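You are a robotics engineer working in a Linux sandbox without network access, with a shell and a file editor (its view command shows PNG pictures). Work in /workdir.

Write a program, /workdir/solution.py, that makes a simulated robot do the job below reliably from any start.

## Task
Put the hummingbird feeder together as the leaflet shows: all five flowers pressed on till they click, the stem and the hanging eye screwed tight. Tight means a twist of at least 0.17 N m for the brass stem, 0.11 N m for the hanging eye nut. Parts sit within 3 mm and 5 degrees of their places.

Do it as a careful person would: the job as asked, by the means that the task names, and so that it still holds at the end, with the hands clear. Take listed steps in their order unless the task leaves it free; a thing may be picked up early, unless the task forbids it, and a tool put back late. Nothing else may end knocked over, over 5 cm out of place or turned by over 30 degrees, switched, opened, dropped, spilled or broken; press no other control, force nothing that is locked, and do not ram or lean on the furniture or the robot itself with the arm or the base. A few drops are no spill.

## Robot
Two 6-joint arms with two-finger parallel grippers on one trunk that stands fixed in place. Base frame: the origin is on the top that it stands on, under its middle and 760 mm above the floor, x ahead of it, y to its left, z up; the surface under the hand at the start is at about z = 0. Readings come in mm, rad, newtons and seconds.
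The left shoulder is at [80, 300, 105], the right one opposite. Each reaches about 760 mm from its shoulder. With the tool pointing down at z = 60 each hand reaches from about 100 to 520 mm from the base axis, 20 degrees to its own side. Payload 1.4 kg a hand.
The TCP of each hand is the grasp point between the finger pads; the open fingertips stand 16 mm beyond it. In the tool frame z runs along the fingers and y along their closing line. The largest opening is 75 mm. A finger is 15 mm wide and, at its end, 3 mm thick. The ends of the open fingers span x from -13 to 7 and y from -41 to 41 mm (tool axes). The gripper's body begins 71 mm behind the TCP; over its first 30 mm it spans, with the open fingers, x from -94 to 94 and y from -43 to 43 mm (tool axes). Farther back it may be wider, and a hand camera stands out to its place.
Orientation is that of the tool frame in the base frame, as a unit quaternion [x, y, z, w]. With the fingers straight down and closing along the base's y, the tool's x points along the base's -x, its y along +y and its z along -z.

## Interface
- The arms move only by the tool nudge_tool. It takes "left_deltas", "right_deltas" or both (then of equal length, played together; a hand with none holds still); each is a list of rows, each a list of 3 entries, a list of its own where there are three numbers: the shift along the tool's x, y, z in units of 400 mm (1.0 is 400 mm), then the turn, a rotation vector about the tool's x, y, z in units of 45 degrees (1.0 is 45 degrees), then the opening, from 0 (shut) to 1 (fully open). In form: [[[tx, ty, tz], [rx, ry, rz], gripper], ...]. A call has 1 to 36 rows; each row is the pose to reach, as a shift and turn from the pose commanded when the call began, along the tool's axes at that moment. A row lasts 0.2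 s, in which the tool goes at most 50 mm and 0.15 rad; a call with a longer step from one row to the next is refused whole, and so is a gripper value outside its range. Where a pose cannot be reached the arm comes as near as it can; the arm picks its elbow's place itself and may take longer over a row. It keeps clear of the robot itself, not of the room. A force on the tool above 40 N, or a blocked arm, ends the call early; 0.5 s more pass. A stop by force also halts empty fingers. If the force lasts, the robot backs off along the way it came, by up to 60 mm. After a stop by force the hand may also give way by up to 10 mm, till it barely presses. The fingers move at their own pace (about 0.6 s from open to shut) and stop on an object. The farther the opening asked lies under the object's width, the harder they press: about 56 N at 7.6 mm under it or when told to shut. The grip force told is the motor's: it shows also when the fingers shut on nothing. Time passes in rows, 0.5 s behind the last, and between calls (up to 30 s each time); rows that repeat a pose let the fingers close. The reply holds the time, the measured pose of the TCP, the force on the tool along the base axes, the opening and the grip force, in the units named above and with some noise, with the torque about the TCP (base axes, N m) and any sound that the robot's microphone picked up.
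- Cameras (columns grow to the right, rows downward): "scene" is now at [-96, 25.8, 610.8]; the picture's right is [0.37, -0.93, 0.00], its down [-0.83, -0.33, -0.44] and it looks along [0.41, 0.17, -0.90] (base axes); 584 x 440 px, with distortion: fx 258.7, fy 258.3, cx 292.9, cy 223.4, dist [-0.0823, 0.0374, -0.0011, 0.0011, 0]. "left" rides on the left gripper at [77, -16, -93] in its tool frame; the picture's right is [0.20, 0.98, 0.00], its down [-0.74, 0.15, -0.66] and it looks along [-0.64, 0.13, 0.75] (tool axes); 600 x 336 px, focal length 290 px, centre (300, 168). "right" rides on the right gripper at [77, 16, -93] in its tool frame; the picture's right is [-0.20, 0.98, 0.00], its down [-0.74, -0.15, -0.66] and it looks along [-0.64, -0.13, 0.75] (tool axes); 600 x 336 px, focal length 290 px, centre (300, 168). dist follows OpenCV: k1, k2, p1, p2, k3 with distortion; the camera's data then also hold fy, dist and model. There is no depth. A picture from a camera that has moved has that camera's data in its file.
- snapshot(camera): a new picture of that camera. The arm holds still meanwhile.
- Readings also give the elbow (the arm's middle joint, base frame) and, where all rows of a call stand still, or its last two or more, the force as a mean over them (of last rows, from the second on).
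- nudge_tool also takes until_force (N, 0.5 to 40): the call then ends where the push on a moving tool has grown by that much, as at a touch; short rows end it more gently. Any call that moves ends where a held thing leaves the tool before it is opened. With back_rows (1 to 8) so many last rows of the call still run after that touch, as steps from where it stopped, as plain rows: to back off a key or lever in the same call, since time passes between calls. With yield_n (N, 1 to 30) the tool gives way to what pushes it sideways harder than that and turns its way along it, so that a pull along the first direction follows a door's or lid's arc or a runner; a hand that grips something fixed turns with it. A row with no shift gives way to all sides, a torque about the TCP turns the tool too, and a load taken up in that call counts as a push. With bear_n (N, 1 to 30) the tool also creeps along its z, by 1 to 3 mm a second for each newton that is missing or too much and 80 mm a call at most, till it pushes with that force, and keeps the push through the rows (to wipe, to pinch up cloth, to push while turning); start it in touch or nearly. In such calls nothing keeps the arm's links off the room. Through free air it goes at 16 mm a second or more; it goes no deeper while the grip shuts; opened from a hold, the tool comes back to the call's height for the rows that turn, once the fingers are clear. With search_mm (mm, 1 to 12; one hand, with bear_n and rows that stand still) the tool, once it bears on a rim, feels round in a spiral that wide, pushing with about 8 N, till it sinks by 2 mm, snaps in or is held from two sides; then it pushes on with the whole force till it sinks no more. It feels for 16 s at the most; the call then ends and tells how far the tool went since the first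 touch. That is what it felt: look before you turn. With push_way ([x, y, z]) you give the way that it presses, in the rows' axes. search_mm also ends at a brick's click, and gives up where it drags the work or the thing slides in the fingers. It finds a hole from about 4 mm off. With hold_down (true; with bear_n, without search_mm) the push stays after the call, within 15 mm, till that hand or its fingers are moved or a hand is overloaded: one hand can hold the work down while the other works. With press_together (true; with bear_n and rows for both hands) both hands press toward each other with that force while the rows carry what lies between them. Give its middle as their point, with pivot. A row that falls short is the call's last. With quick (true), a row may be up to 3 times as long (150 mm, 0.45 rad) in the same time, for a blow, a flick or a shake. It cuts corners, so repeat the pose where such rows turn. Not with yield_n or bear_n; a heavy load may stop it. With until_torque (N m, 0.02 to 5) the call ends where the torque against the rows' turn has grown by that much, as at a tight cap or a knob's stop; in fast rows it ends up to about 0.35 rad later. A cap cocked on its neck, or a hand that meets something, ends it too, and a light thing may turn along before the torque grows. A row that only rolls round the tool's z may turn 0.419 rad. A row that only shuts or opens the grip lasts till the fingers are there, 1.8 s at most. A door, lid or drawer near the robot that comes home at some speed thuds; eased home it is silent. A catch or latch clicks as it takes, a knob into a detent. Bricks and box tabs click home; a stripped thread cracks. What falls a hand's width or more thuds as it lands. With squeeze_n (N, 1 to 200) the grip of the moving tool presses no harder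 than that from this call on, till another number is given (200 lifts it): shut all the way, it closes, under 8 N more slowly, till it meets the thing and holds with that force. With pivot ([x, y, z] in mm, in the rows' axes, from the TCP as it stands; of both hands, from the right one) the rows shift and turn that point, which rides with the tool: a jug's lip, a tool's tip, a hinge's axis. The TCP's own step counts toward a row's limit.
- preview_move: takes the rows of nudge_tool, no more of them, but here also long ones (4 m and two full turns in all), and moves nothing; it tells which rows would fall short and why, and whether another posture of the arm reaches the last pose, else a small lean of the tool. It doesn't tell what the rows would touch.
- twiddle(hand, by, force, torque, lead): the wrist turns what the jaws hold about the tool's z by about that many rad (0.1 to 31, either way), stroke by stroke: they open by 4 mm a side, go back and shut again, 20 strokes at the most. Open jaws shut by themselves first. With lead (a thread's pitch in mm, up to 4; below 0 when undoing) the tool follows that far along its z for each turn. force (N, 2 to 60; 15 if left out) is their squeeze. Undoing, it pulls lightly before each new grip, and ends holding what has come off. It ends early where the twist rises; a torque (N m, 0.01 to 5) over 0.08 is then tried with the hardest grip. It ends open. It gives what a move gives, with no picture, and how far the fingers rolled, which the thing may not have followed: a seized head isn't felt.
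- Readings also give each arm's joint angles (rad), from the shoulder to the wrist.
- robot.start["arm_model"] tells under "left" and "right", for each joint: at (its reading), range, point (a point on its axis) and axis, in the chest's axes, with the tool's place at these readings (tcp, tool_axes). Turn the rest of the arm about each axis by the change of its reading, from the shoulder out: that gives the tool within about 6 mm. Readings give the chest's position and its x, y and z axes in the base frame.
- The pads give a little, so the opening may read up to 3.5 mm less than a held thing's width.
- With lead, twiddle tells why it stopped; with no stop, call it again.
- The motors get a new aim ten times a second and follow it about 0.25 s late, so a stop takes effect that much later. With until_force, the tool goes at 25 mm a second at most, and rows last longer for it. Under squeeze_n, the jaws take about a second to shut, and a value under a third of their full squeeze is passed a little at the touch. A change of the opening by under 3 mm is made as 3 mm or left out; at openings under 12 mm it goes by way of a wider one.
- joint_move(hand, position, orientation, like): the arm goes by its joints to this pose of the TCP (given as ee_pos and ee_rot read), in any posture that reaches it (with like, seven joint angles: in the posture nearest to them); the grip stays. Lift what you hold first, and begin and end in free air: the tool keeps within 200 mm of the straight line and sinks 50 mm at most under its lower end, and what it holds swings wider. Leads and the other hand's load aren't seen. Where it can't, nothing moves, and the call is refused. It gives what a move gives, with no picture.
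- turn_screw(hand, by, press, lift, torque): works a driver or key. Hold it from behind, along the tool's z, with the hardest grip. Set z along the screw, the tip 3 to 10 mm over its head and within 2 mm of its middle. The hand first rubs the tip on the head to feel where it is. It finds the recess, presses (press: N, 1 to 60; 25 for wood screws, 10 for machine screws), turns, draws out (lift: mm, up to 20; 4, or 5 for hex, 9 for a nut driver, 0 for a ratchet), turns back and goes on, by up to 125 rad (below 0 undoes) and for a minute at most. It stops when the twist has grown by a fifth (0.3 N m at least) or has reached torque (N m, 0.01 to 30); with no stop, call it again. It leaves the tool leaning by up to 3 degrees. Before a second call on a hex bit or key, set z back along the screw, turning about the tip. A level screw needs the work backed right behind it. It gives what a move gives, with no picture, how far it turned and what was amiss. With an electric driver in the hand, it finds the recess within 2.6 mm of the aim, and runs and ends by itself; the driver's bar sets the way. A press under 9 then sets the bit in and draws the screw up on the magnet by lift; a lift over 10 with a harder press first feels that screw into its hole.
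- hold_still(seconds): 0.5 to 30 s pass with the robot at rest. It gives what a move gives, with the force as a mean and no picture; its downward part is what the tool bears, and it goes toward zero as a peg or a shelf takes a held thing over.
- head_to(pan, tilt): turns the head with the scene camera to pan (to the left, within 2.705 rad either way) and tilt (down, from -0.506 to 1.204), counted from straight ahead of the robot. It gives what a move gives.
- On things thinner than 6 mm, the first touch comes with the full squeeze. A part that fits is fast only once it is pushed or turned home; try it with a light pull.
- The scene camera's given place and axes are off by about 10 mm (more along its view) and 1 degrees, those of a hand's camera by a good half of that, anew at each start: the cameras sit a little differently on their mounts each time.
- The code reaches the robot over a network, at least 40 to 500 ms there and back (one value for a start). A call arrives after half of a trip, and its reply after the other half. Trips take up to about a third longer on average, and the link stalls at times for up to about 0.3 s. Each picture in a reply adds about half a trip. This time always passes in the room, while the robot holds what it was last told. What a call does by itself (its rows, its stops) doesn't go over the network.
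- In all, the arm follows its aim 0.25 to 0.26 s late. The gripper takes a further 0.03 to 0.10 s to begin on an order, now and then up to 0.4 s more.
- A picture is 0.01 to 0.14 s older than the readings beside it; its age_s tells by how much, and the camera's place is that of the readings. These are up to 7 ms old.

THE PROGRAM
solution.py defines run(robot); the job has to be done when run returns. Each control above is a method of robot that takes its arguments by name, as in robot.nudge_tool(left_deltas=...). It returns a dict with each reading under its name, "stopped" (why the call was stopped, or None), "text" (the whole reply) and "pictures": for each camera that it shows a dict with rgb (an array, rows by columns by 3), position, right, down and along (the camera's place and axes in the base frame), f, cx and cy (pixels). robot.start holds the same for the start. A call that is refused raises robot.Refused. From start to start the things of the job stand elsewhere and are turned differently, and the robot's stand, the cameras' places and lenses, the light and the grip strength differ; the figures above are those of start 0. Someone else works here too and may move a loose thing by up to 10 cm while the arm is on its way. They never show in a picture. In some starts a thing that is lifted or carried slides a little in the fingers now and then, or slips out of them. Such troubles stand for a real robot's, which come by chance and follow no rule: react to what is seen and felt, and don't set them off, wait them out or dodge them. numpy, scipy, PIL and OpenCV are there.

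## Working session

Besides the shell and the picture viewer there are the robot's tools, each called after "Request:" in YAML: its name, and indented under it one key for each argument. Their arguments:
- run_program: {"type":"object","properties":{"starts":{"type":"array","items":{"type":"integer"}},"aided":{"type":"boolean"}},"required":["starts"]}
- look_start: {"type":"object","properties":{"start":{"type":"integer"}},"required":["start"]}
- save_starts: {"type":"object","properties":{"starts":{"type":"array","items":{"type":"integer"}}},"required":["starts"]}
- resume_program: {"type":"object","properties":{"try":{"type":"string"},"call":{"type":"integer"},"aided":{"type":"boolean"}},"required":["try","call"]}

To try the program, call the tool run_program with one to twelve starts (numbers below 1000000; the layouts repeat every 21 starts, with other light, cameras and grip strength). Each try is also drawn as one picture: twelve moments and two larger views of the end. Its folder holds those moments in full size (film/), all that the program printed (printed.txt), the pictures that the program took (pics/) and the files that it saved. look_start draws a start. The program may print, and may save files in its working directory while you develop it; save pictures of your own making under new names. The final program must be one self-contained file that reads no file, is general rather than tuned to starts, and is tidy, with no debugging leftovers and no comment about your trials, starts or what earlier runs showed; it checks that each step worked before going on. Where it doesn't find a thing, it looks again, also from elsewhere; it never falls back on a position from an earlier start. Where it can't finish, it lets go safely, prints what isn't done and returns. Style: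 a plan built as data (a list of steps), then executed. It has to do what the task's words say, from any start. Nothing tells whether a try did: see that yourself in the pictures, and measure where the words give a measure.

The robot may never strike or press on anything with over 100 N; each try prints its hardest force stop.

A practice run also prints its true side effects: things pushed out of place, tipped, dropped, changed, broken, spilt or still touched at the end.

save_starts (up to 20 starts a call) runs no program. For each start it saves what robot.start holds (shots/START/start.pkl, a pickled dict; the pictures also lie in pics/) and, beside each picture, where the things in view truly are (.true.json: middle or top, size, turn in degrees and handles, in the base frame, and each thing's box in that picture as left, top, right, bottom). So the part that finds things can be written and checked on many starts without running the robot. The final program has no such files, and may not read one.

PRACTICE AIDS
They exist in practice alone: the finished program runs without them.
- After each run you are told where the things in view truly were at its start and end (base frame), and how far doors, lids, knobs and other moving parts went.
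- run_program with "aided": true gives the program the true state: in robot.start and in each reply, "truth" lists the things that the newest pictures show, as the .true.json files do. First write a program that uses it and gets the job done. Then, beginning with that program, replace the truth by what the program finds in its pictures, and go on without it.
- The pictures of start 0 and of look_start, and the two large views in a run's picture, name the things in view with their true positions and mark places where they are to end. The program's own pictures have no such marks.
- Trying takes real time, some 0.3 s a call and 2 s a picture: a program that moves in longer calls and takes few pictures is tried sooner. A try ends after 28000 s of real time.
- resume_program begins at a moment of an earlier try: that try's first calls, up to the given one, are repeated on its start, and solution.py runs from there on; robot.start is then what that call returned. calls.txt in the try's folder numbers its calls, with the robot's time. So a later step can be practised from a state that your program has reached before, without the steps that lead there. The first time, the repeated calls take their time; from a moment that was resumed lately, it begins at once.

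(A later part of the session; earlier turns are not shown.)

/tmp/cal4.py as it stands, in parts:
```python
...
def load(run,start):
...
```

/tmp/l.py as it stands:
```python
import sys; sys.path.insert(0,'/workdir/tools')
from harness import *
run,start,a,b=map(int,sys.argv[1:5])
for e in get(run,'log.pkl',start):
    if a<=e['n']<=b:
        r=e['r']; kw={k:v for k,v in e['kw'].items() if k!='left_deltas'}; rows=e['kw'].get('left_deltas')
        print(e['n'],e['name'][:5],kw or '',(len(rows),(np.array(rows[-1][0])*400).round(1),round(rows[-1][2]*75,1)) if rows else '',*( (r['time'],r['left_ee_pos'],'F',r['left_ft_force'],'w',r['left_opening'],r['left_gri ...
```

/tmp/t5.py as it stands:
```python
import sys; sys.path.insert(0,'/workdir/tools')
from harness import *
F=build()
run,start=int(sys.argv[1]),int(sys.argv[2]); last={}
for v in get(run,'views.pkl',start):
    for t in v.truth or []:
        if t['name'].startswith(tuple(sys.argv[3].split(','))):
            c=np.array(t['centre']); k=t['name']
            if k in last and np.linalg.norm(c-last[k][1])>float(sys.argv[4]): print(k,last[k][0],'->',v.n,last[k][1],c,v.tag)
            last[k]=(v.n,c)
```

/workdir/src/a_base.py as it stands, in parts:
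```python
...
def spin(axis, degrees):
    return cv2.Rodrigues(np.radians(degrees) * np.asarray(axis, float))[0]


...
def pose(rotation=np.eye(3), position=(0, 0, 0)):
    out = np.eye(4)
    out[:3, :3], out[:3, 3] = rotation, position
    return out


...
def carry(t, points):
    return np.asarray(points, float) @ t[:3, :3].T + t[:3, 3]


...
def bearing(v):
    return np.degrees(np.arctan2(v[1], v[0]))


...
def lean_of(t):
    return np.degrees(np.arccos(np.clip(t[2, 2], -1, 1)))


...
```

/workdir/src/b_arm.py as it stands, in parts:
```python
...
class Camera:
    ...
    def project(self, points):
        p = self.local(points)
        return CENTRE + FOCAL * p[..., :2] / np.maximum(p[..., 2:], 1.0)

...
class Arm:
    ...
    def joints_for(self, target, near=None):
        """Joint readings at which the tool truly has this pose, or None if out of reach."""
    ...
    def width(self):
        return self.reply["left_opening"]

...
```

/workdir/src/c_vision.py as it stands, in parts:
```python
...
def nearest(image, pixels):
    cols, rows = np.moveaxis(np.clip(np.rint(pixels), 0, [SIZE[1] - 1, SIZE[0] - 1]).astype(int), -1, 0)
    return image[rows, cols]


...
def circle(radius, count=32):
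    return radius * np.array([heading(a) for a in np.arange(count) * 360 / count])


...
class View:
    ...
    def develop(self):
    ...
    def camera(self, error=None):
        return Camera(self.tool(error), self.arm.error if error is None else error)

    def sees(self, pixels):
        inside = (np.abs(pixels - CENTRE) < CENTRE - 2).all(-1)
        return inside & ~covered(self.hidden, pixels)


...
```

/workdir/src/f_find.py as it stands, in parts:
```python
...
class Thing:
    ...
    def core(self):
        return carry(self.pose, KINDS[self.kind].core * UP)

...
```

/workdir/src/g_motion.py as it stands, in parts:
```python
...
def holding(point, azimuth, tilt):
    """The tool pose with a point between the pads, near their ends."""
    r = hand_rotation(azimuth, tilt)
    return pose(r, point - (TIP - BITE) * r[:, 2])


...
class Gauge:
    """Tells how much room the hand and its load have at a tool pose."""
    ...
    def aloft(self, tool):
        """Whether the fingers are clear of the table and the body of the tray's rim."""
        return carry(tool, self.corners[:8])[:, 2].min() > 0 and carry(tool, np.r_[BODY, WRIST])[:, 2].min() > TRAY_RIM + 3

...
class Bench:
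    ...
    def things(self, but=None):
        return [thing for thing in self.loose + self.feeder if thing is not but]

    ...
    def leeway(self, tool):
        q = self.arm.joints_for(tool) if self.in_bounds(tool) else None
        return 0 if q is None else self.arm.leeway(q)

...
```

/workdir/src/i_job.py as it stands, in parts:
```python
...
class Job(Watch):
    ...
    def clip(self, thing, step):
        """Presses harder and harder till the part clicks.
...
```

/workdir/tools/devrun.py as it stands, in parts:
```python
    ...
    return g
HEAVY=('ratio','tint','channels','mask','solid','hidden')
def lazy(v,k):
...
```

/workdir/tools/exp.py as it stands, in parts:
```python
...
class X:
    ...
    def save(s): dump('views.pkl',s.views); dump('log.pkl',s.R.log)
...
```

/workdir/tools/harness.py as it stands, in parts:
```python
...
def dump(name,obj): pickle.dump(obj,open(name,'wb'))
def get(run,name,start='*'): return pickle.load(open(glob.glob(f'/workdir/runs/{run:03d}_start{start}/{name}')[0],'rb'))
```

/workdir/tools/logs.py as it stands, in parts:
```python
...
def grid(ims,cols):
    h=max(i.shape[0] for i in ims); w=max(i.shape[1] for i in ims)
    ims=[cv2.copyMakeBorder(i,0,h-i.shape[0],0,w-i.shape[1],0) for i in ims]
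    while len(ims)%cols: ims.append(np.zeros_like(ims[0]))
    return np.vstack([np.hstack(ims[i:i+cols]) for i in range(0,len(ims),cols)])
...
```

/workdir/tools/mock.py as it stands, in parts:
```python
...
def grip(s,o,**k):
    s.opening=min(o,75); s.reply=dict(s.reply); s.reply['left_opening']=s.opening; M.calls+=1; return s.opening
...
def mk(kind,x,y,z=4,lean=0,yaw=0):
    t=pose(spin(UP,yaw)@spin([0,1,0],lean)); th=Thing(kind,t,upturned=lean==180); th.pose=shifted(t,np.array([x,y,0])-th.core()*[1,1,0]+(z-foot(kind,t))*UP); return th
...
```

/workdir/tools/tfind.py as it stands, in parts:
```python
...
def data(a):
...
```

View /workdir/runs/046_start36/film.png

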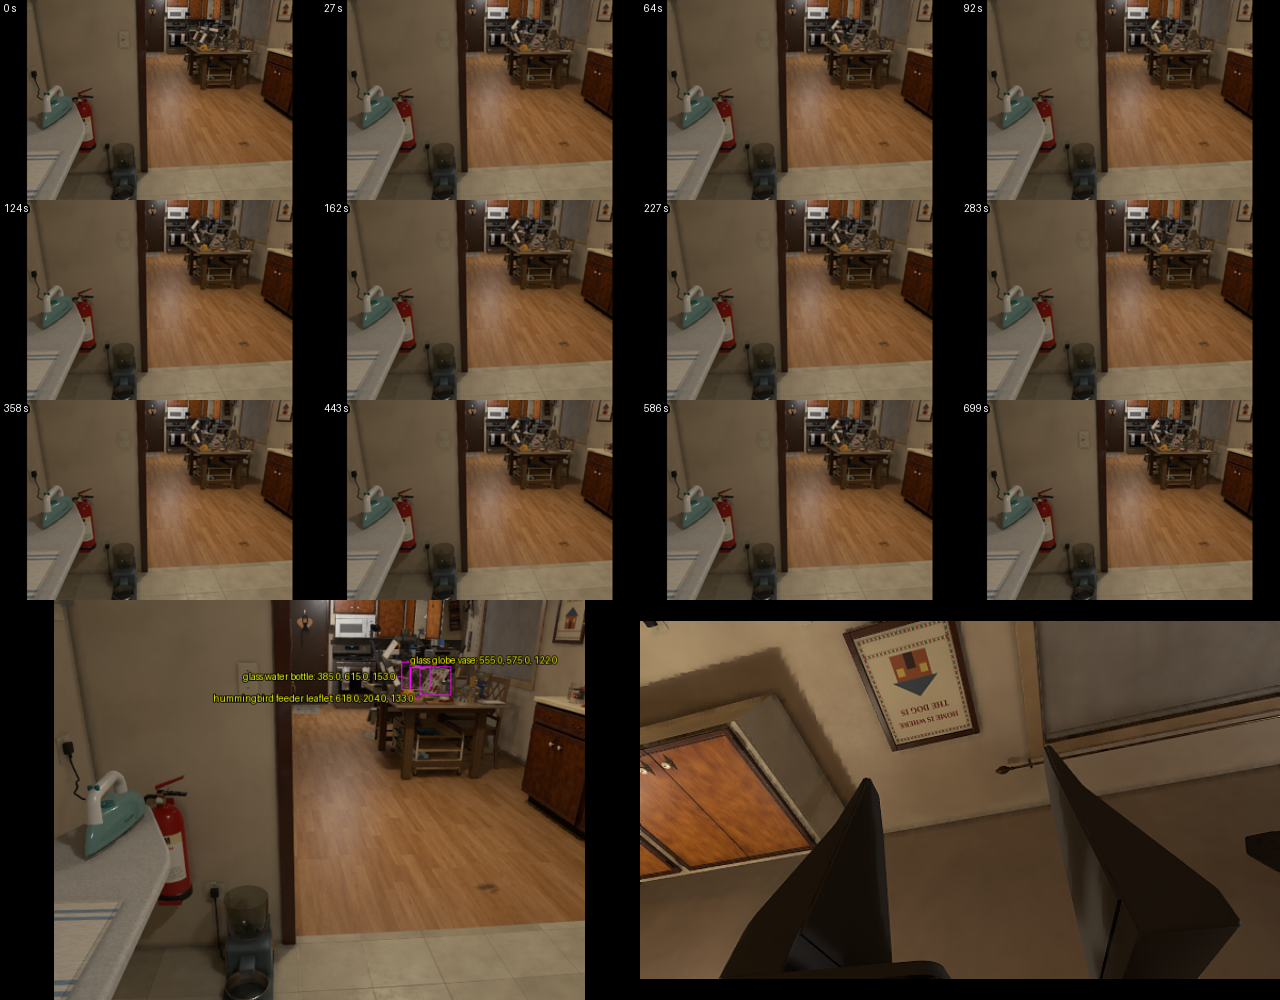

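```bash
cd /workdir; cat > /tmp/g1.py <<'E'
import sys; sys.path.insert(0,'/workdir/tools')
from mock import *
for st in (36,34):
    import glob
    j,n=get(46,'job7.ck',st); j.arm.robot=Rb
    print(st,'tray',j.tray,[(t.kind,t.pose[:3,3].round(),round(lean_of(t.pose)),round(bearing(t.pose[:3,2]))) for t in j.loose])
    th=[t for t in j.loose if t.kind=='stem'][0]
    if st==34:
        th.pose=mk('stem',0,0,4,92,60).pose; th.pose[:3,3]=[399,161,17]
    g=Gauge(j.things(but=th),th.width()+SLACK)
    for turn in (0,180):
        for tilt in (-45,-35,-24,-12,0,12,24,35,45):
            tool=holding(th.grip(),bearing(th.pose[:3,2])+turn,tilt)
            body=carry(tool,BODY); fore=(np.r_[body[::2],carry(tool,WRIST)]@INTO_LEAFLET).max()/INTO_LEAFLET[0]
            q=j.arm.joints_for(tool)
            print(turn,tilt,'gap %.1f aloft %s fore-tray %.0f'%(g.gap(tool),g.aloft(tool),fore-j.tray[0]),None if q is None else round(j.arm.leeway(q),2))
E
python3 /tmp/g1.py; python3 /tmp/t5.py 46 36 brass,tray,ant,hanging,humming 5 | head -20; python3 /tmp/t5.py 46 34 brass,tray,ant,hanging,humming 5 | head -30
```

```text
36 tray [336.53 194.23  15.3 ] [('stem', array([365., 177.,  17.]), 92, 20), ('cup', array([403., 242.,   4.]), 0, 0), ('nut', array([334., 144.,   4.]), 0, 0)]
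0 -45 gap 1.3 aloft False fore-tray 281 None
0 -35 gap 1.1 aloft True fore-tray 254 None
0 -24 gap 1.0 aloft True fore-tray 218 None
0 -12 gap 1.0 aloft True fore-tray 184 0.19
0 0 gap 0.9 aloft True fore-tray 152 0.45
0 12 gap 0.9 aloft True fore-tray 128 0.69
0 24 gap 1.0 aloft True fore-tray 102 0.92
0 35 gap -1.8 aloft True fore-tray 79 0.94
0 45 gap -12.9 aloft False fore-tray 57 0.78
180 -45 gap -15.9 aloft False fore-tray 57 None
180 -35 gap -4.8 aloft True fore-tray 79 None
180 -24 gap 1.0 aloft True fore-tray 102 None
180 -12 gap 0.9 aloft True fore-tray 128 None
180 0 gap 0.9 aloft True fore-tray 152 None
180 12 gap 1.0 aloft True fore-tray 173 None
180 24 gap 1.0 aloft True fore-tray 191 None
180 35 gap 1.1 aloft True fore-tray 203 None
180 45 gap 1.3 aloft False fore-tray 211 None
34 tray [338.52 210.92  14.59] [('cup', array([408., 215.,   4.]), 0, 0), ('stem', array([403., 145.,   4.]), 0, 0), ('nut', array([333., 142.,   4.]), 0, 0)]
0 -45 gap -3.3 aloft False fore-tray 215 None
0 -35 gap -3.3 aloft True fore-tray 195 0.12
0 -24 gap -3.2 aloft True fore-tray 176 0.26
0 -12 gap -3.3 aloft True fore-tray 156 0.38
0 0 gap -3.3 aloft True fore-tray 141 0.48
0 12 gap -3.2 aloft True fore-tray 125 0.56
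0 24 gap -3.1 aloft True fore-tray 109 0.62
0 35 gap -3.3 aloft True fore-tray 95 0.65
0 45 gap -7.0 aloft False fore-tray 83 0.59
180 -45 gap -7.2 aloft False fore-tray 83 0.63
180 -35 gap -3.6 aloft True fore-tray 95 0.55
180 -24 gap -3.1 aloft True fore-tray 109 0.46
180 -12 gap -3.1 aloft True fore-tray 125 0.37
180 0 gap -3.3 aloft True fore-tray 141 0.28
180 12 gap -3.3 aloft True fore-tray 156 0.17
180 24 gap -3.2 aloft True fore-tray 169 0.06
180 35 gap -3.3 aloft True fore-tray 180 None
180 45 gap -3.2 aloft False fore-tray 188 None
ant moat cup 201 -> 211 [406. 212.  18.] [395. 214.  18.] take_stock>find_feeder>look_at
brass stem 201 -> 211 [400. 141.  53.] [422. 199.  16.] take_stock>find_feeder>look_at
```

```bash
cd /workdir; grep -n "cup" runs/046_start45/dev.txt | cut -c1-190 | tail -60
```

```text
2:[33] survey flower[267, 204, 4]l0; flower[327, 265, 4]l0; flower[327, 204, 4]l0; flower[268, 143, 4]l0; cup[391, 231, 4]l0; flower[273, 291, 4]l0; basin[334, -72, 0]l0; stem[401, 145, 4]l0
152:[279]   fit pick cup s0.00 [397.  216.6   4. ] lean 0.0 yaw 0 marks  | cup[405, 188, 18]t180y-134
153:[279] TROUBLE the cup is not where it was in do>set_on>fetch>pick | taken
160:[318] survey cup[406, 191, 32]l180; nut[343, 146, 4]l0 real 1591
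162:[320]   fit pick cup s0.91 [405.  192.8  31.5] lean 180.0 yaw 180 marks  | cup[405, 188, 18]t180y-134
163:[325] picked cup az 6 tilt 35 w 45.5 grip [-1.9 -0.   9.4]
164:[326]   fit sight_held cup s0.56 [405.1 193.2  60.7] lean 179.5 yaw 180 marks  | cup[405, 190, 46]t179y-133
166:[329] put_down cup [334.32 204.35  26.75] lean 90 tilt 45
168:[333]   fit pick cup s0.10 [338.1 190.3  26.8] lean 90.0 yaw 174 marks  | cup[338, 177, 18]t0y-119
169:[333] TROUBLE the cup is not where it was in do>set_on>fetch>stand_up>pick | taken
176:[372] survey cup[338, 180, 4]l0; nut[342, 145, 4]l0 real 1778
177:[375]   fit pick cup s0.72 [337.2 181.5   4. ] lean 0.0 yaw 0 marks  | cup[338, 177, 18]t0y-119
178:[380] picked cup az 84 tilt 18 w 43.8 grip [-1.9  0.   8. ]
179:[383]   fit sight_held cup s0.99 [184.  -16.1 161.6] lean 0.4 yaw -128 marks  | cup[184, -19, 173]t1y112
182:[385]   fit sight_held cup s0.98 [187.  -15.8 164.2] lean 0.2 yaw -128 marks  | cup[187, -18, 176]t0y112
186:[390]   fit sight_held cup s0.84 [185.9 -15.3 120. ] lean 0.2 yaw -128 marks  | cup[186, -18, 132]t1y112
189:[390] seated cup  from rest [-1.07  1.54  0.77] F [2.4, -5.0, 5.6]
191:[395]   fit at_its_height cup s0.87 [186.2 -17.  119.3] lean 0.0 yaw -129 marks  | cup[187, -19, 132]t0y112
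194:[397] DONE slide the ant moat cup onto the stem t 923.7 real 1901 cup[187, -19, 132]t0y112 basin[186, -18, 35]t0y150
```

```bash
cd /workdir; python3 /tmp/t5.py 46 45 brass,tray,ant,hanging 5 | head -20; sed -n 100,152p runs/046_start45/dev.txt | cut -c1-170 | grep -v "twist\|regrip"; cat /tmp/t5.py
```

```text
ant moat cup 176 -> 183 [392. 227.  18.] [406. 188.  18.] do>set_on>align
brass stem 176 -> 183 [400. 142.  53.] [411. 152.  53.] do>set_on>align
hanging eye nut 176 -> 183 [330. 140.  24.] [342. 143.  24.] do>set_on>align
tray of feeder parts 176 -> 183 [340. 202.   8.] [348. 209.   8.] do>set_on>align
brass stem 202 -> 209 [411. 152.  53.] [185. -17. 122.] do>set_on>align
brass stem 209 -> 214 [185. -17. 122.] [187. -18. 116.] do>set_on>lower>astray
brass stem 214 -> 275 [187. -18. 116.] [186. -18. 107.] do>inspect>look_at_feeder>look_at
ant moat cup 320 -> 326 [405. 188.  18.] [405. 190.  46.] do>set_on>fetch>stand_up
ant moat cup 326 -> 333 [405. 190.  46.] [338. 177.  18.] do>set_on>fetch>stand_up>pick>look_at
ant moat cup 375 -> 383 [338. 177.  18.] [184. -19. 173.] do>set_on>align
ant moat cup 385 -> 390 [187. -18. 176.] [186. -18. 132.] do>set_on>lower>astray
hanging eye nut 399 -> 407 [341. 142.  24.] [185. -18. 183.] do>set_on>align
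hanging eye nut 407 -> 413 [185. -18. 183.] [186. -19. 172.] do>set_on>lower>astray
hanging eye nut 413 -> 505 [186. -19. 172.] [186. -19. 166.] do>inspect>look_at_feeder>look_at
[183]   held grip [0.8 0.1 7.9] axis [-0.19  0.08 -0.98]
[183]   fit sight_feeder feeder s0.82 [186.3 -15.5   3.1] lean 0.6 yaw 4 marks d4e0 | basin[186, -18, 35]t0y152
[185]   fit sight_held flower s0.99 [205.1 -63.1  59. ] lean 0.7 yaw -64 marks e0 | 
[185]   held grip [0.9 0.2 7.9] axis [-0.18  0.08 -0.98]
[185]   fit sight_feeder feeder s0.84 [184.9 -14.5   4.6] lean 0.1 yaw 3 marks e0 | basin[186, -18, 35]t0y152
[189]   home miss [ 0.87 -0.02  1.46] bias [ 0.32 -0.76] calls 4
[191]   fit sight_held flower s0.99 [202.7 -63.   44.6] lean 0.3 yaw -65 marks e0 | 
[191]   held grip [1.  0.2 7.7] axis [-0.18  0.09 -0.98]
[191]   fit sight_feeder feeder s0.67 [184.1 -15.5   3. ] lean 0.1 yaw 3 marks e0 | basin[186, -18, 35]t0y152
[191] seated flower  from rest [ 0.37  0.05 -0.75] F [1.3, -1.1, 3.9]
[195]    text heard: snap
[195] fast flower push 20.0 F [-1.2, 1.9, 17.9]
[200]   fit sight_feeder feeder s0.79 [186.1 -16.    2.1] lean 0.7 yaw 3 marks e1e4 | basin[186, -18, 35]t0y152
[200] inspect f+f+f+f+f+ views 1
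[200] DONE press flower 5 on till it clicks t 430.2 real 828 port[204, -65, 49]t0y-124 port[237, -15, 49]t0y-63 port[146, -49, 49]t0y-16 port[199, 32, 49]t0y-66 port[143,
[202]   fit pick stem s0.92 [412.  155.5   4. ] lean 0.0 yaw 0 marks  | stem[411, 152, 53]t0y3
[207] picked stem az 0 tilt 12 w 20.7 grip [ 0.7 -0.   9.1]
[209]   fit sight_held stem s0.78 [184.6 -14.8  76.6] lean 1.0 yaw 6 marks  | stem[185, -17, 122]t1y9
[209]   held grip [ 2.3 -0.1  6.8] axis [-0.18  0.01 -0.98]
[209]   fit sight_feeder feeder s1.00 [186.1 -15.9   2.4] lean 0.5 yaw 3 marks e1e4 | basin[186, -18, 35]t0y152
[212]   home miss [ 0.23 -0.19  2.39] bias [ 0.55 -0.63] calls 3
[214]   fit sight_held stem s0.81 [187.3 -16.3  70.1] lean 0.9 yaw 6 marks  | stem[187, -18, 116]t1y9
[214]   held grip [ 2.1 -0.1  7. ] axis [-0.17  0.01 -0.98]
[214]   fit sight_feeder feeder s1.00 [186.4 -15.9   2.5] lean 0.5 yaw 3 marks e1e4 | basin[186, -18, 35]t0y152
[214] seated stem  from rest [ 1.31 -0.79  1.09] F [-1.0, -1.6, 1.6]
[256]    text stopped in row 36 (left hand): the torque grew by the amount asked; the commanded pose is now the measured one
[270] tighten True
[270] fast stem push 14.0 F [-1.1, 3.1, 9.3]
[275]   fit sight_feeder feeder s0.77 [184.4 -17.3   1.6] lean 0.5 yaw 1 marks e0 | basin[186, -18, 35]t0y150
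[275]   fit at_its_height stem s0.70 [185.2 -16.6  59.4] lean 0.0 yaw 5 marks  | stem[186, -18, 107]t0y1
[277]   fit sight_feeder feeder s0.84 [186.6 -16.4   1.4] lean 0.1 yaw 1 marks e3e2e0e1e4 | basin[186, -18, 35]t0y150
[277] inspect s+f+f+f?f+f+s+f+f+f+f+f+ views 2
[277] DONE screw the brass stem tight t 648.5 real 1473 stem[186, -18, 107]t0y1 basin[186, -18, 35]t0y150
[279]   fit pick cup s0.00 [397.  216.6   4. ] lean 0.0 yaw 0 marks  | cup[405, 188, 18]t180y-134
import sys; sys.path.insert(0,'/workdir/tools')
from harness import *
F=build()
run,start=int(sys.argv[1]),int(sys.argv[2]); last={}
for v in get(run,'views.pkl',start):
    for t in v.truth or []:
        if t['name'].startswith(tuple(sys.argv[3].split(','))):
            c=np.array(t['centre']); k=t['name']
            if k in last and np.linalg.norm(c-last[k][1])>float(sys.argv[4]): print(k,last[k][0],'->',v.n,last[k][1],c,v.tag)
            last[k]=(v.n,c)
```

```bash
cd /workdir; sed -n 88,101p runs/046_start45/dev.txt | cut -c1-200; python3 /tmp/l.py 46 45 174 184 200; cat /tmp/s.py; python3 /tmp/s.py 46 45 "176,183" 900 1
```

```text
[166]   fit sight_held flower s0.97 [145.9 -47.5  44.8] lean 0.3 yaw -16 marks  | 
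[166]   held grip [1.4 0.  6.5] axis [-0.2   0.   -0.98]
[166]   fit sight_feeder feeder s0.70 [185.3 -16.1   1.6] lean 0.5 yaw 4 marks d4e0e1 | basin[186, -18, 35]t0y152
[166] seated flower  from rest [0.22 0.87 1.03] F [1.2, -1.7, 5.7]
[169]    text heard: snap
[169] fast flower push 16.0 F [0.1, -0.7, 18.2]
[174]   fit sight_feeder feeder s0.78 [187.3 -15.6   1.5] lean 0.5 yaw 4 marks d4e1 | basin[186, -18, 35]t0y152
[174] inspect f+f+f+f+f- views 1
[174] DONE press flower 4 on till it clicks t 378.2 real 700 port[275, 288, 13]t0y-42 port[238, -15, 49]t0y-62 port[147, -50, 49]t0y-16 port[200, 32, 49]t0y-65 port[144, 10, 49]t0y-75 basin[186, -18, 
[176]   fit pick flower s0.96 [274.  291.6   4. ] lean 0.0 yaw 18 marks e0 | 
[181] picked flower az 20 tilt 12 w 30.9 grip [-1.3 -0.   8.2]
[183]   fit sight_held flower s1.00 [203.7 -60.   75.2] lean 4.7 yaw -64 marks e0 | 
[183]   held grip [0.8 0.1 7.9] axis [-0.19  0.08 -0.98]
[183]   fit sight_feeder feeder s0.82 [186.3 -15.5   3.1] lean 0.6 yaw 4 marks d4e0 | basin[186, -18, 35]t0y152
174 snaps {'camera': 'left'}  taken
175 nudge  (18, array([213.8, 204.9, -10. ]), 75.0) 383.6 [266.9, 281.4, 78.1] F [-0.8, -0.8, 1.3] w 75.0 0.0 
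176 snaps {'camera': 'left'}  taken
177 nudge  (6, array([-1.3,  6.6, 36.9]), 45.0) 386.2 [273.1, 289.1, 43.1] F [0.0, -1.8, 1.2] w 44.9 0.0 
178 nudge  (2, array([1.6, 0.1, 7.2]), 45.0) 387.2 [273.1, 289.1, 35.8] F [-0.2, -1.2, 1.7] w 44.9 0.2 
179 nudge  (3, array([1.7, 0.1, 7.8]), 45.0) 388.5 [273.0, 289.1, 27.4] F [-0.9, -0.6, -0.1] w 44.9 0.1 
180 nudge {'squeeze_n': 30} (2, array([0, 0, 0]), 0.0) 394.3 [272.0, 290.3, 26.6] F [-1.4, 0.3, 1.4] w 31.6 31.8 
181 nudge  (5, array([-10.9,  -1.8, -38.1]), 0.0) 396.0 [268.9, 289.3, 56.6] F [0.0, 0.2, -4.2] w 30.9 28.3 
182 nudge  (35, array([ 172.2, -308.8,  -73.6]), 0.0) 404.5 [201.9, -60.8, 101.2] F [0.6, 0.4, -0.5] w 31.1 29.0 
183 snaps {'camera': 'left'}  taken
184 nudge  (22, array([ 0.7, -1.7, 17.7]), 0.0) 409.9 [201.2, -65.0, 84.7] F [-1.3, 3.8, -0.6] w 31.1 29.2 
import sys; sys.path.insert(0,'/workdir/tools')
from show import *
run,start=int(sys.argv[1]),int(sys.argv[2]); V=get(run,'views.pkl',start)
ns=eval(sys.argv[3]); size=int(sys.argv[4]) if len(sys.argv)>4 else 420
save('a.png',grid([showfits(byn(V,n),size=size) if byn(V,n).fits else bright(byn(V,n).rgb)[::-1,::-1] for n in ns],int(sys.argv[5]) if len(sys.argv)>5 else 3))
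```

View /workdir/view/a.png

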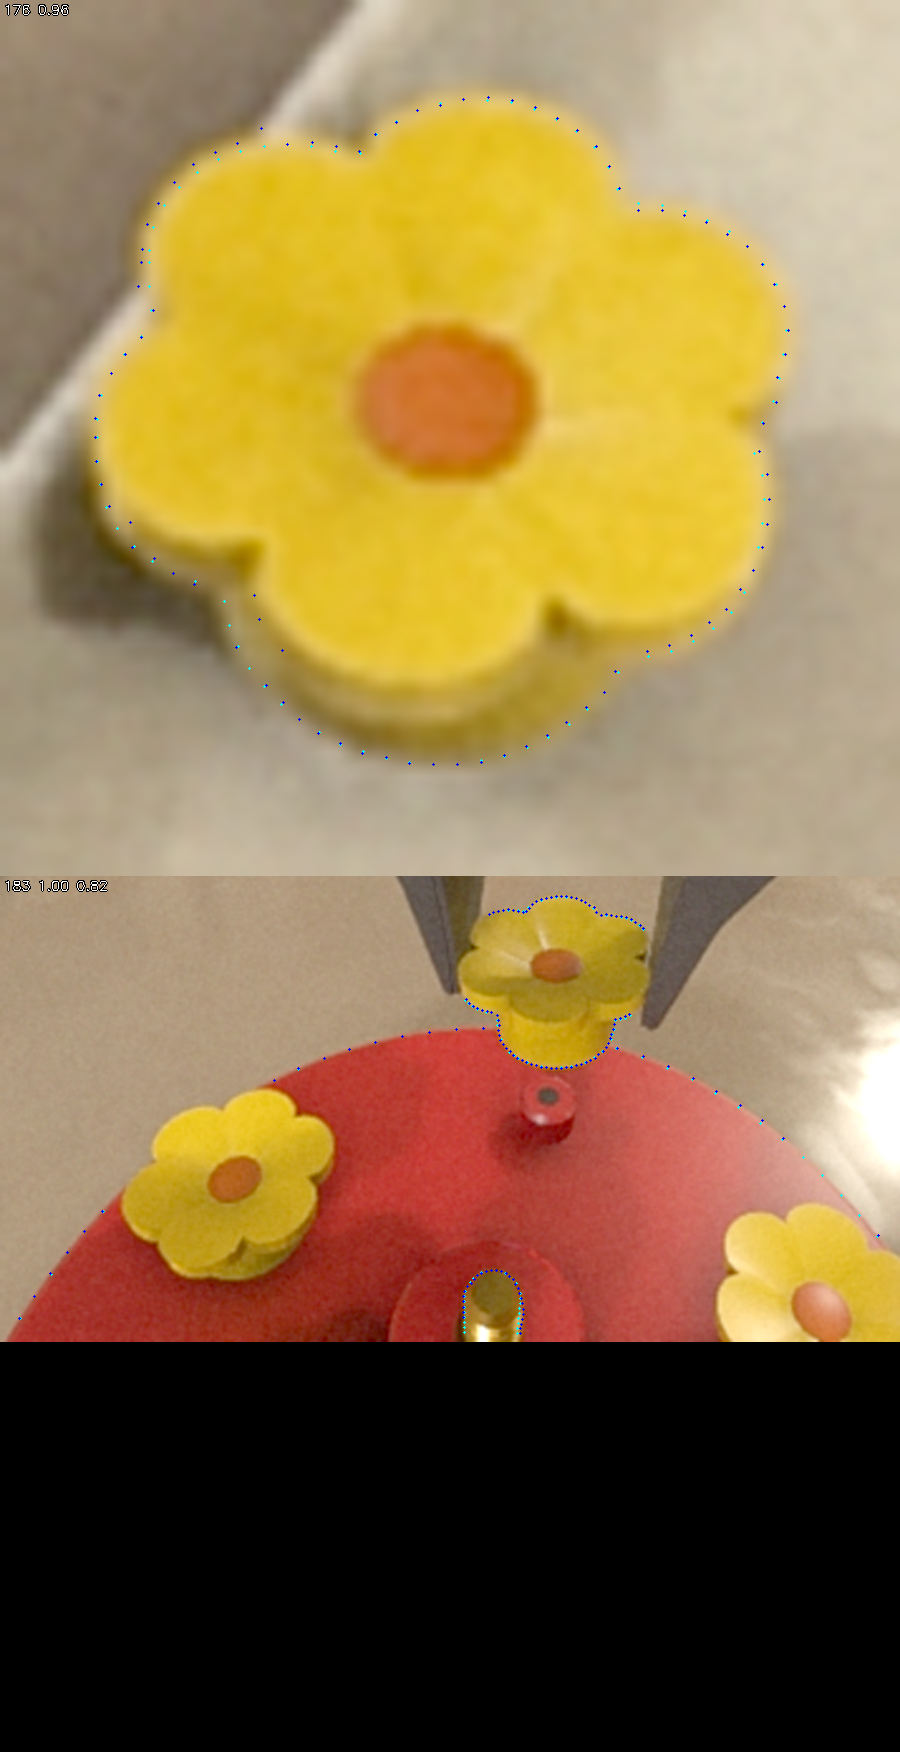

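```bash
cd /workdir; cat > /tmp/tr.py <<'E'
import json,glob
for s in range(21):
    fs=glob.glob(f'/workdir/shots/{s}/pics/*scene*.true.json')
    if not fs: continue
    d=json.load(open(fs[0])); d=d if isinstance(d,list) else d.get('things',d)
    for t in d:
        if t['name'].startswith('tray'): print(s,{k:v for k,v in t.items() if k not in('name','box')})
E
python3 /tmp/tr.py; cat tools/show.py; cat src/d_calib.py
```

```text
0 {'centre': [240.0, 202.0, 8.0], 'size': [210.0, 210.0, 16.0], 'yaw': -90.0, 'tilt': 0, 'foot_top_z': [0.0, 16.0]}
1 {'centre': [340.0, 202.0, 8.0], 'size': [210.0, 210.0, 16.0], 'yaw': -90.0, 'tilt': 0, 'foot_top_z': [0.0, 16.0]}
2 {'centre': [340.0, 202.0, 8.0], 'size': [210.0, 210.0, 16.0], 'yaw': -90.0, 'tilt': 0, 'foot_top_z': [0.0, 16.0]}
3 {'centre': [340.0, 202.0, 8.0], 'size': [210.0, 210.0, 16.0], 'yaw': -90.0, 'tilt': 0, 'foot_top_z': [0.0, 16.0]}
4 {'centre': [340.0, 202.0, 8.0], 'size': [210.0, 210.0, 16.0], 'yaw': -90.0, 'tilt': 0, 'foot_top_z': [0.0, 16.0]}
5 {'centre': [340.0, 202.0, 8.0], 'size': [210.0, 210.0, 16.0], 'yaw': -90.0, 'tilt': 0, 'foot_top_z': [0.0, 16.0]}
6 {'centre': [340.0, 202.0, 8.0], 'size': [210.0, 210.0, 16.0], 'yaw': -90.0, 'tilt': 0, 'foot_top_z': [0.0, 16.0]}
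7 {'centre': [340.0, 202.0, 8.0], 'size': [210.0, 210.0, 16.0], 'yaw': -90.0, 'tilt': 0, 'foot_top_z': [0.0, 16.0]}
8 {'centre': [340.0, 202.0, 8.0], 'size': [210.0, 210.0, 16.0], 'yaw': -90.0, 'tilt': 0, 'foot_top_z': [0.0, 16.0]}
9 {'centre': [290.0, 202.0, 8.0], 'size': [210.0, 210.0, 16.0], 'yaw': -90.0, 'tilt': 0, 'foot_top_z': [0.0, 16.0]}
10 {'centre': [340.0, 202.0, 8.0], 'size': [210.0, 210.0, 16.0], 'yaw': -90.0, 'tilt': 0, 'foot_top_z': [0.0, 16.0]}
11 {'centre': [240.0, 202.0, 8.0], 'size': [210.0, 210.0, 16.0], 'yaw': -90.0, 'tilt': 0, 'foot_top_z': [0.0, 16.0]}
12 {'centre': [340.0, 202.0, 8.0], 'size': [210.0, 210.0, 16.0], 'yaw': -90.0, 'tilt': 0, 'foot_top_z': [0.0, 16.0]}
13 {'centre': [340.0, 202.0, 8.0], 'size': [210.0, 210.0, 16.0], 'yaw': -90.0, 'tilt': 0, 'foot_top_z': [0.0, 16.0]}
14 {'centre': [340.0, 202.0, 8.0], 'size': [210.0, 210.0, 16.0], 'yaw': -90.0, 'tilt': 0, 'foot_top_z': [0.0, 16.0]}
15 {'centre': [340.0, 202.0, 8.0], 'size': [210.0, 210.0, 16.0], 'yaw': -90.0, 'tilt': 0, 'foot_top_z': [0.0, 16.0]}
16 {'centre': [339.0, 182.0, 8.0], 'size': [210.0, 210.0, 16.0], 'yaw': -92.0, 'tilt': 0, 'foot_top_z': [0.0, 16.0]}
17 {'centre': [340.0, 202.0, 8.0], 'size': [210.0, 210.0, 16.0], 'yaw': -90.0, 'tilt': 0, 'foot_top_z': [0.0, 16.0]}
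18 {'centre': [341.0, 197.0, 8.0], 'size': [210.0, 210.0, 16.0], 'yaw': -86.0, 'tilt': 0, 'foot_top_z': [0.0, 16.0]}
19 {'centre': [290.0, 202.0, 8.0], 'size': [210.0, 210.0, 16.0], 'yaw': -90.0, 'tilt': 0, 'foot_top_z': [0.0, 16.0]}
20 {'centre': [290.0, 202.0, 8.0], 'size': [210.0, 210.0, 16.0], 'yaw': -90.0, 'tilt': 0, 'foot_top_z': [0.0, 16.0]}
import sys; sys.path.insert(0,'/workdir/tools')
from harness import *
from logs import *
F=build(); globals().update({k:v for k,v in F.__dict__.items() if not k.startswith('__')})
def zoom(v,items,size=300,pad=8,edges=True,text='',k=None):
    """items: (shape,pose[,screens])"""
    if not hasattr(v,'ratio'): v.develop()
    c=v.camera(); P=[];E=[np.zeros((0,2))]
    for it in items:
        for col,pts,n in outline(v,c,it[0],it[1],*it[2:]):
            p=c.project(pts); P.append(p)
            if len(p): e,g=colour_edges(v,col,p,n,2); E.append(e[g])
    P=np.concatenate(P)
    if not len(P): P=np.array([[0,0],[599,335.]])
    lo=np.maximum(P.min(0)-pad,0).astype(int); hi=np.minimum(P.max(0)+pad,[599,335]).astype(int)
    k=k or size/(hi-lo+1).max()
    im=cv2.resize(bright(v.rgb,0.6,1.2)[lo[1]:hi[1]+1,lo[0]:hi[0]+1],None,fx=k,fy=k,interpolation=cv2.INTER_CUBIC)
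    for pts,col in ((P,(0,255,255)),)+(((np.concatenate(E),(0,0,255)),) if edges else ()):
        for p in pts: cv2.circle(im,tuple(int(a) for a in (p-lo+.5)*k),1,col,-1)
    im=im[::-1,::-1].copy(); cv2.putText(im,text,(3,14),0,.45,(0,0,0),2);cv2.putText(im,text,(3,14),0,.45,(255,255,255),1); return im
def fitshape(f): return f['shape'] or SHAPES[f['name']]
def byn(V,n): return next(v for v in V if v.n==n)
def showfits(v,sel=None,**k):
    v.arm.error=np.r_[v.error,0,0][:14]
    return zoom(v,[(fitshape(f),f['pose'],f['k'].get('screens',())) for f in v.fits if sel is None or sel(f)],text=f"{v.n} "+' '.join('%.2f'%f['support'] for f in v.fits),**k)
# ---------------------------------------------------------------- calibration

def finger_outline(width, camera):
    """Points on the open fingers' outline in the tool frame, their pixels and outward normals."""
    points, ways = [], []
    for side in (1, -1):
        corners = (FINGER + [0, width / 2, 0]) * [1, side, 1]
        for a, b, count, sense in FINGER_EDGES:
            share = (np.arange(count) + 0.8) / (count + 0.6)
            points.append(corners[a] + share[:, None] * (corners[b] - corners[a]))
            ways.append(np.tile((corners[b] - corners[a]) * side * sense, (count, 1)))
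    points = np.concatenate(points)
    pixels = camera.project(points)
    along = unit(camera.project(points + 1e-3 * np.concatenate(ways)) - pixels)
    return points, pixels, np.c_[along[:, 1], -along[:, 0]]


def finger_misfit(edges, error):
    miss = Camera(np.eye(4), error).project(edges[:, :3]) - edges[:, 3:5]
    return (miss * edges[:, 5:]).sum(1) * min(1, np.sqrt(40 / len(edges)))


def fit_mount(views):
    """Finds the camera's place on the hand from the fingers. Returns it and the edges used."""
    images = [np.log(blur(v.rgb[..., 0], 0.6) + 25) for v in views]
    soft = [blur(image, 1.5) for image in images[:4]]
    grid = np.mgrid[-14:14.1, -14:14.1].reshape(2, -1).T
    best, error = -np.inf, None
    for depth in range(-24, 25, 4):
        trial = USUAL_ERROR.copy()
        trial[CAMERA][2] = depth
        camera, total = Camera(np.eye(4), trial), 0
        for view, image in zip(views, soft):
            points, pixels, normals = finger_outline(view.width, camera)
            moved = pixels - grid[:, None] * FOCAL / camera.local(points)[None, :, 2:]
            rise = sample(image, moved + 2 * normals) - sample(image, moved - 2 * normals)
            total = total + np.clip(rise, -0.1, 0.25).sum(1)
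        if total.max() > best:
            trial[CAMERA][:2] = grid[total.argmax()]
            best, error = total.max(), trial
    for reach in (6, 4, 2, 2):
        found = []
        for view, image in zip(views, images):
            points, pixels, normals = finger_outline(view.width, Camera(np.eye(4), error))
            pixels, rise = find_edges(image, pixels, normals, reach)
            found.append(np.c_[points, pixels, normals][rise > 0.04])
        edges = np.concatenate(found)
        error, _ = solve(lambda e: np.r_[finger_misfit(edges, e), 0.3 * (e - USUAL_ERROR) / ERROR_SPREAD], error, 0.5, 5)
    return error, edges


def group(points, gate):
    """Labels points so that those of one height within the gate of a group's middle share a label."""
    labels, middles = np.zeros(len(points), int), []
    for i, p in enumerate(points):
        gaps = [np.linalg.norm((p - m) * [1, 1, 100]) for m in middles]
        if not gaps or min(gaps) > gate:
            labels[i] = len(middles)
            middles.append(p)
        else:
            labels[i] = np.argmin(gaps)
            middles[labels[i]] = points[:i + 1][labels[:i + 1] == labels[i]].mean(0)
    return labels, np.array(middles)


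def landmarks(view, slack):
    """The flower eyes and spigot dots in a view, without the flowers on red that the leaflet shows."""
    eyes = flower_eyes(view, TRAY_FLOOR + EYE_Z)
    on_red = covered(view.mask["red"], view.camera().project(eyes[:, None] + circle(26, 24))).any(1)
    return np.r_[eyes[~on_red], spigot_dots(view, SPIGOT_Z, slack)]


def whitening(view, points, noise):
    """Weights for a view's pixel errors that allow for the play in the arm's joints."""
    camera, tcp = view.camera(), view.tool()[:3, 3]
    _, jac = view.arm.forward(view.q, True)
    moves = [camera.project(points + play * (j[:3] + np.cross(j[3:] / 200, points - tcp))) - camera.project(points)
             for j, play in zip(jac.T, JOINT_PLAY)]
    moves = np.reshape(moves, (6, -1))
    values, vectors = np.linalg.eigh(moves.T @ moves + noise ** 2 * np.eye(2 * len(points)))
    return vectors / np.sqrt(values) @ vectors.T


def calibrate(arm, views):
    """Finds the errors with which flower eyes and spigot dots stay put from view to view.

    Returns how many sightings agree with that.
    """
    arm.error, edges = fit_mount(views)
    count = len(arm.error)
    for gate, noise in ((26, 1.5), (18, 1.0), (8, 0.3), (5, 0.15)):
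        seen = []
        for view in views:
            view.develop()
            points = landmarks(view, min(gate, 7))
            if len(points):
                seen.append((view, points, view.camera().project(points), whitening(view, points, noise)))
        if len(seen) < 3:
            return 0
        labels, marks = group(np.concatenate([s[1] for s in seen]), gate)
        shared = np.bincount(labels) > 1
        spigot = shared & (marks[:, 2] > SPIGOT_Z - 1)
        labels = np.split(labels, np.cumsum([len(s[1]) for s in seen])[:-1])
        pairs = {(a, b) for own in labels for a in own for b in own if a < b and spigot[a] and spigot[b]}
        a, b = np.array(sorted(pairs), int).reshape(-1, 2).T
        chords = 2 * SPIGOT_RING * np.sin(np.radians(np.where(np.linalg.norm(marks[a] - marks[b], axis=1) < 78, 36, 72)))

        def residuals(x):
            error, places = x[:count], np.c_[x[count:].reshape(-1, 2), marks[:, 2]]
            misses = [weights @ (view.camera(error).project(places[own]) - pixels).ravel()
                      for (view, _, pixels, weights), own in zip(seen, labels)]
            return np.r_[np.concatenate(misses), (np.linalg.norm(places[a] - places[b], axis=1) - chords) / noise,
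                         finger_misfit(edges, error) / 0.25, (error - USUAL_ERROR) / ERROR_SPREAD]

        x, r = solve(residuals, np.r_[arm.error, marks[:, :2].ravel()], 4.0, 8)
        arm.error, labels = x[:count], np.concatenate(labels)
    return ((np.abs(r[:2 * len(labels)]).reshape(-1, 2).max(1) < 3.5) & shared[labels]).sum()
```

```bash
cd /workdir; cat > /tmp/tray1.py <<'E'
import sys; sys.path.insert(0,'/workdir/tools')
from show import *
import os,re
out=[]; data={}
for d in sorted(glob.glob('/workdir/runs/04[2-6]_start*')+glob.glob('/workdir/runs/038_start*')):
    if not os.path.exists(d+'/views.pkl') or not os.path.exists(d+'/job1.ck'): continue
    V=pickle.load(open(d+'/views.pkl','rb')); j,_=pickle.load(open(d+'/job1.ck','rb'))
    if len(j.arm.error)!=14: continue
    T=[]
    for v in V:
        if not v.tag.endswith('tour'): break
        T.append(v)
    T=T[-14:]
    tt=[t for v in T for t in v.truth or [] if t['name'].startswith('tray')]
    st=[t for v in T for t in v.truth or [] if t['name'].startswith('hanging')]
    nut=[t for t in j.loose if t.kind=='nut']
    if not tt or not nut: continue
    off=nut[0].core()[:2]-np.array(st[-1]['centre'][:2]) if lean_of(nut[0].pose)<20 else np.array([np.nan]*2)
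    for v in T: v.arm=j.arm
    data[os.path.basename(d)]=(T,j.tray,np.array(tt[-1]['centre'][:2])+off,tt[-1]['yaw']+90)
    print(d,len(T),j.tray[:2],data[os.path.basename(d)][2:])
dump('/tmp/trays.pkl',data)
E
python3 /tmp/tray1.py; ls -la /tmp/trays.pkl
```

```text
/workdir/runs/038_start32 14 [219.98 192.04] (array([226.73, 202.02]), 0.0)
/workdir/runs/038_start37 14 [345.24 186.32] (array([351.02, 185.52]), -2.0)
/workdir/runs/038_start40 14 [277.92 196.38] (array([nan, nan]), 0.0)
/workdir/runs/042_start23 14 [341.59 197.08] (array([nan, nan]), 0.0)
/workdir/runs/042_start53 14 [219.19 190.33] (array([225.84, 200.32]), 0.0)
/workdir/runs/042_start61 14 [278.28 195.23] (array([nan, nan]), 0.0)
/workdir/runs/043_start44 14 [340.52 196.04] (array([nan, nan]), 0.0)
/workdir/runs/043_start82 14 [278.51 196.08] (array([nan, nan]), 0.0)
/workdir/runs/044_start24 14 [333.93 216.6 ] (array([340.05, 204.78]), 0.0)
/workdir/runs/044_start26 14 [327.71 196.42] (array([333.39, 197.04]), 0.0)
/workdir/runs/044_start63 14 [210.34 199.91] (array([216.06, 199.38]), 0.0)
/workdir/runs/045_start22 14 [337.13 198.78] (array([331.62, 202.41]), 0.0)
/workdir/runs/045_start29 14 [337.83 213.36] (array([nan, nan]), 0.0)
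/workdir/runs/045_start30 14 [287.94 205.09] (array([295.39, 205.59]), 0.0)
/workdir/runs/045_start35 14 [330.01 184.77] (array([nan, nan]), 0.0)
/workdir/runs/045_start38 14 [327.46 197.58] (array([nan, nan]), 0.0)
/workdir/runs/045_start84 14 [210.17 200.03] (array([215.85, 200.46]), 0.0)
/workdir/runs/046_start25 14 [346.38 202.07] (array([352.34, 199.25]), 0.0)
/workdir/runs/046_start27 14 [330.65 200.32] (array([337.26, 208.86]), 0.0)
/workdir/runs/046_start30 14 [287.85 204.73] (array([295.02, 206.16]), 0.0)
/workdir/runs/046_start33 14 [347.07 211.92] (array([355.76, 213.33]), 0.0)
/workdir/runs/046_start34 14 [338.52 210.92] (array([342.85, 204.16]), 0.0)
/workdir/runs/046_start36 14 [336.53 194.23] (array([343.68, 205.98]), 0.0)
/workdir/runs/046_start39 14 [338.19 193.12] (array([343.78, 196.3 ]), 4.0)
/workdir/runs/046_start41 14 [295.33 198.85] (array([302.15, 202.46]), 0.0)
/workdir/runs/046_start45 14 [334.4 217. ] (array([340.71, 205.04]), 0.0)
/workdir/runs/046_start47 14 [327.44 196.35] (array([334.58, 197.07]), 0.0)
-rw-r--r-- 1 agent agent 229850774 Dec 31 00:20 /tmp/trays.pkl
```

```bash
cd /workdir; cat > /tmp/tray2.py <<'E'
import sys; sys.path.insert(0,'/workdir/tools')
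from show import *
data=pickle.load(open('/tmp/trays.pkl','rb'))
def find_tray(views, near):
    cells, total, count = ZONE + TRAY_RIM * UP, 0, 0
    for view in views:
        pixels = view.camera().project(cells)
        seen = view.sees(pixels)
        edges = ndi.gaussian_gradient_magnitude(np.log(view.rgb.mean(2) + 20), 1)
        total, count = total + seen * np.minimum(nearest(edges, pixels), 0.03), count + seen
    edges = (total / (count + 1)).astype(np.float32)
    best=(-1,)
    for turn in range(-10,11,2):
        k=np.zeros((141,141),np.float32)
        for half,w in ((104,1),(110,-.5),(97,-.5)):
            c=(circle(half*2**.5,4)@spin(UP,45+turn).T)[:,[1,0]]/2+70
            m=np.zeros((141,141),np.uint8); cv2.polylines(m,[np.rint(c*16).astype(np.int32)],True,255,1,cv2.LINE_AA,4); k+=w*m/m.sum()
        s=cv2.filter2D(edges,-1,k,borderType=cv2.BORDER_CONSTANT)
        s[np.abs(cells-near)[...,:2].max(-1)>70]=-1
        if s.max()>best[0]: i=np.unravel_index(s.argmax(),s.shape); far=np.abs(cells-cells[i]).max(-1)>8; best=(s.max(),cells[i],turn,s[far].max())
    return best,edges
ims=[]
for k,(T,est,true,yaw) in data.items():
    for v in T: v.develop()
    t0=time.time(); b,e=find_tray(T,est)
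    print(k,'score %.4f second %.4f'%(b[0],b[3]),b[1][:2],b[2],'err',b[1][:2]-true,yaw,'%.1fs'%(time.time()-t0))
    ims.append(np.repeat(np.clip(e[30:240,150:330][::-1,::-1]/0.03*255,0,255).astype(np.uint8)[...,None],3,2))
    for v in T:
        for a in ('ratio','tint','channels','mask','solid','hidden'): v.__dict__.pop(a,None)
save('a.png',grid(ims,7))
E
python3 /tmp/tray2.py
```

```text
038_start32 score 0.0030 second 0.0028 [230. 206.] 0 err [3.27 3.98] 0.0 0.4s
038_start37 score 0.0040 second 0.0040 [348. 182.] 0 err [-3.02 -3.52] -2.0 0.4s
038_start40 score 0.0024 second 0.0020 [282. 206.] 0 err [nan nan] 0.0 0.4s
042_start23 score 0.0034 second 0.0034 [336. 198.] 0 err [nan nan] 0.0 0.4s
042_start53 score 0.0028 second 0.0025 [230. 204.] 0 err [4.16 3.68] 0.0 0.4s
042_start61 score 0.0026 second 0.0026 [284. 196.] 0 err [nan nan] 0.0 0.3s
043_start44 score 0.0038 second 0.0037 [392. 168.] 0 err [nan nan] 0.0 0.4s
043_start82 score 0.0024 second 0.0023 [286. 196.] 0 err [nan nan] 0.0 0.3s
044_start24 score 0.0031 second 0.0030 [336. 202.] 0 err [-4.05 -2.78] 0.0 0.4s
044_start26 score 0.0038 second 0.0036 [330. 196.] 0 err [-3.39 -1.04] 0.0 0.4s
044_start63 score 0.0028 second 0.0022 [216. 204.] 0 err [-0.06  4.62] 0.0 0.4s
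045_start22 score 0.0039 second 0.0030 [326. 206.] 0 err [-5.62  3.59] 0.0 0.4s
045_start29 score 0.0037 second 0.0029 [338. 214.] 2 err [nan nan] 0.0 0.4s
045_start30 score 0.0035 second 0.0026 [292. 210.] 0 err [-3.39  4.41] 0.0 0.4s
045_start35 score 0.0040 second 0.0033 [332. 202.] 0 err [nan nan] 0.0 0.4s
045_start38 score 0.0033 second 0.0029 [326. 206.] 0 err [nan nan] 0.0 0.4s
045_start84 score 0.0040 second 0.0027 [218. 204.] 0 err [2.15 3.54] 0.0 0.4s
046_start25 score 0.0036 second 0.0030 [348. 202.] 0 err [-4.34  2.75] 0.0 0.4s
046_start27 score 0.0035 second 0.0031 [334. 206.] 2 err [-3.26 -2.86] 0.0 0.4s
046_start30 score 0.0034 second 0.0025 [290. 210.] 2 err [-5.02  3.84] 0.0 0.4s
046_start33 score 0.0037 second 0.0035 [350. 218.] 0 err [-5.76  4.67] 0.0 0.5s
046_start34 score 0.0049 second 0.0047 [392. 170.] 0 err [ 49.15 -34.16] 0.0 0.4s
046_start36 score 0.0043 second 0.0039 [340. 208.] 0 err [-3.68  2.02] 0.0 0.4s
046_start39 score 0.0042 second 0.0040 [390. 166.] 2 err [ 46.22 -30.3 ] 4.0 0.4s
046_start41 score 0.0034 second 0.0031 [300. 206.] 0 err [-2.15  3.54] 0.0 0.4s
046_start45 score 0.0029 second 0.0028 [392. 212.] 0 err [51.29  6.96] 0.0 0.4s
046_start47 score 0.0043 second 0.0042 [330. 200.] 0 err [-4.58  2.93] 0.0 0.4s
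```

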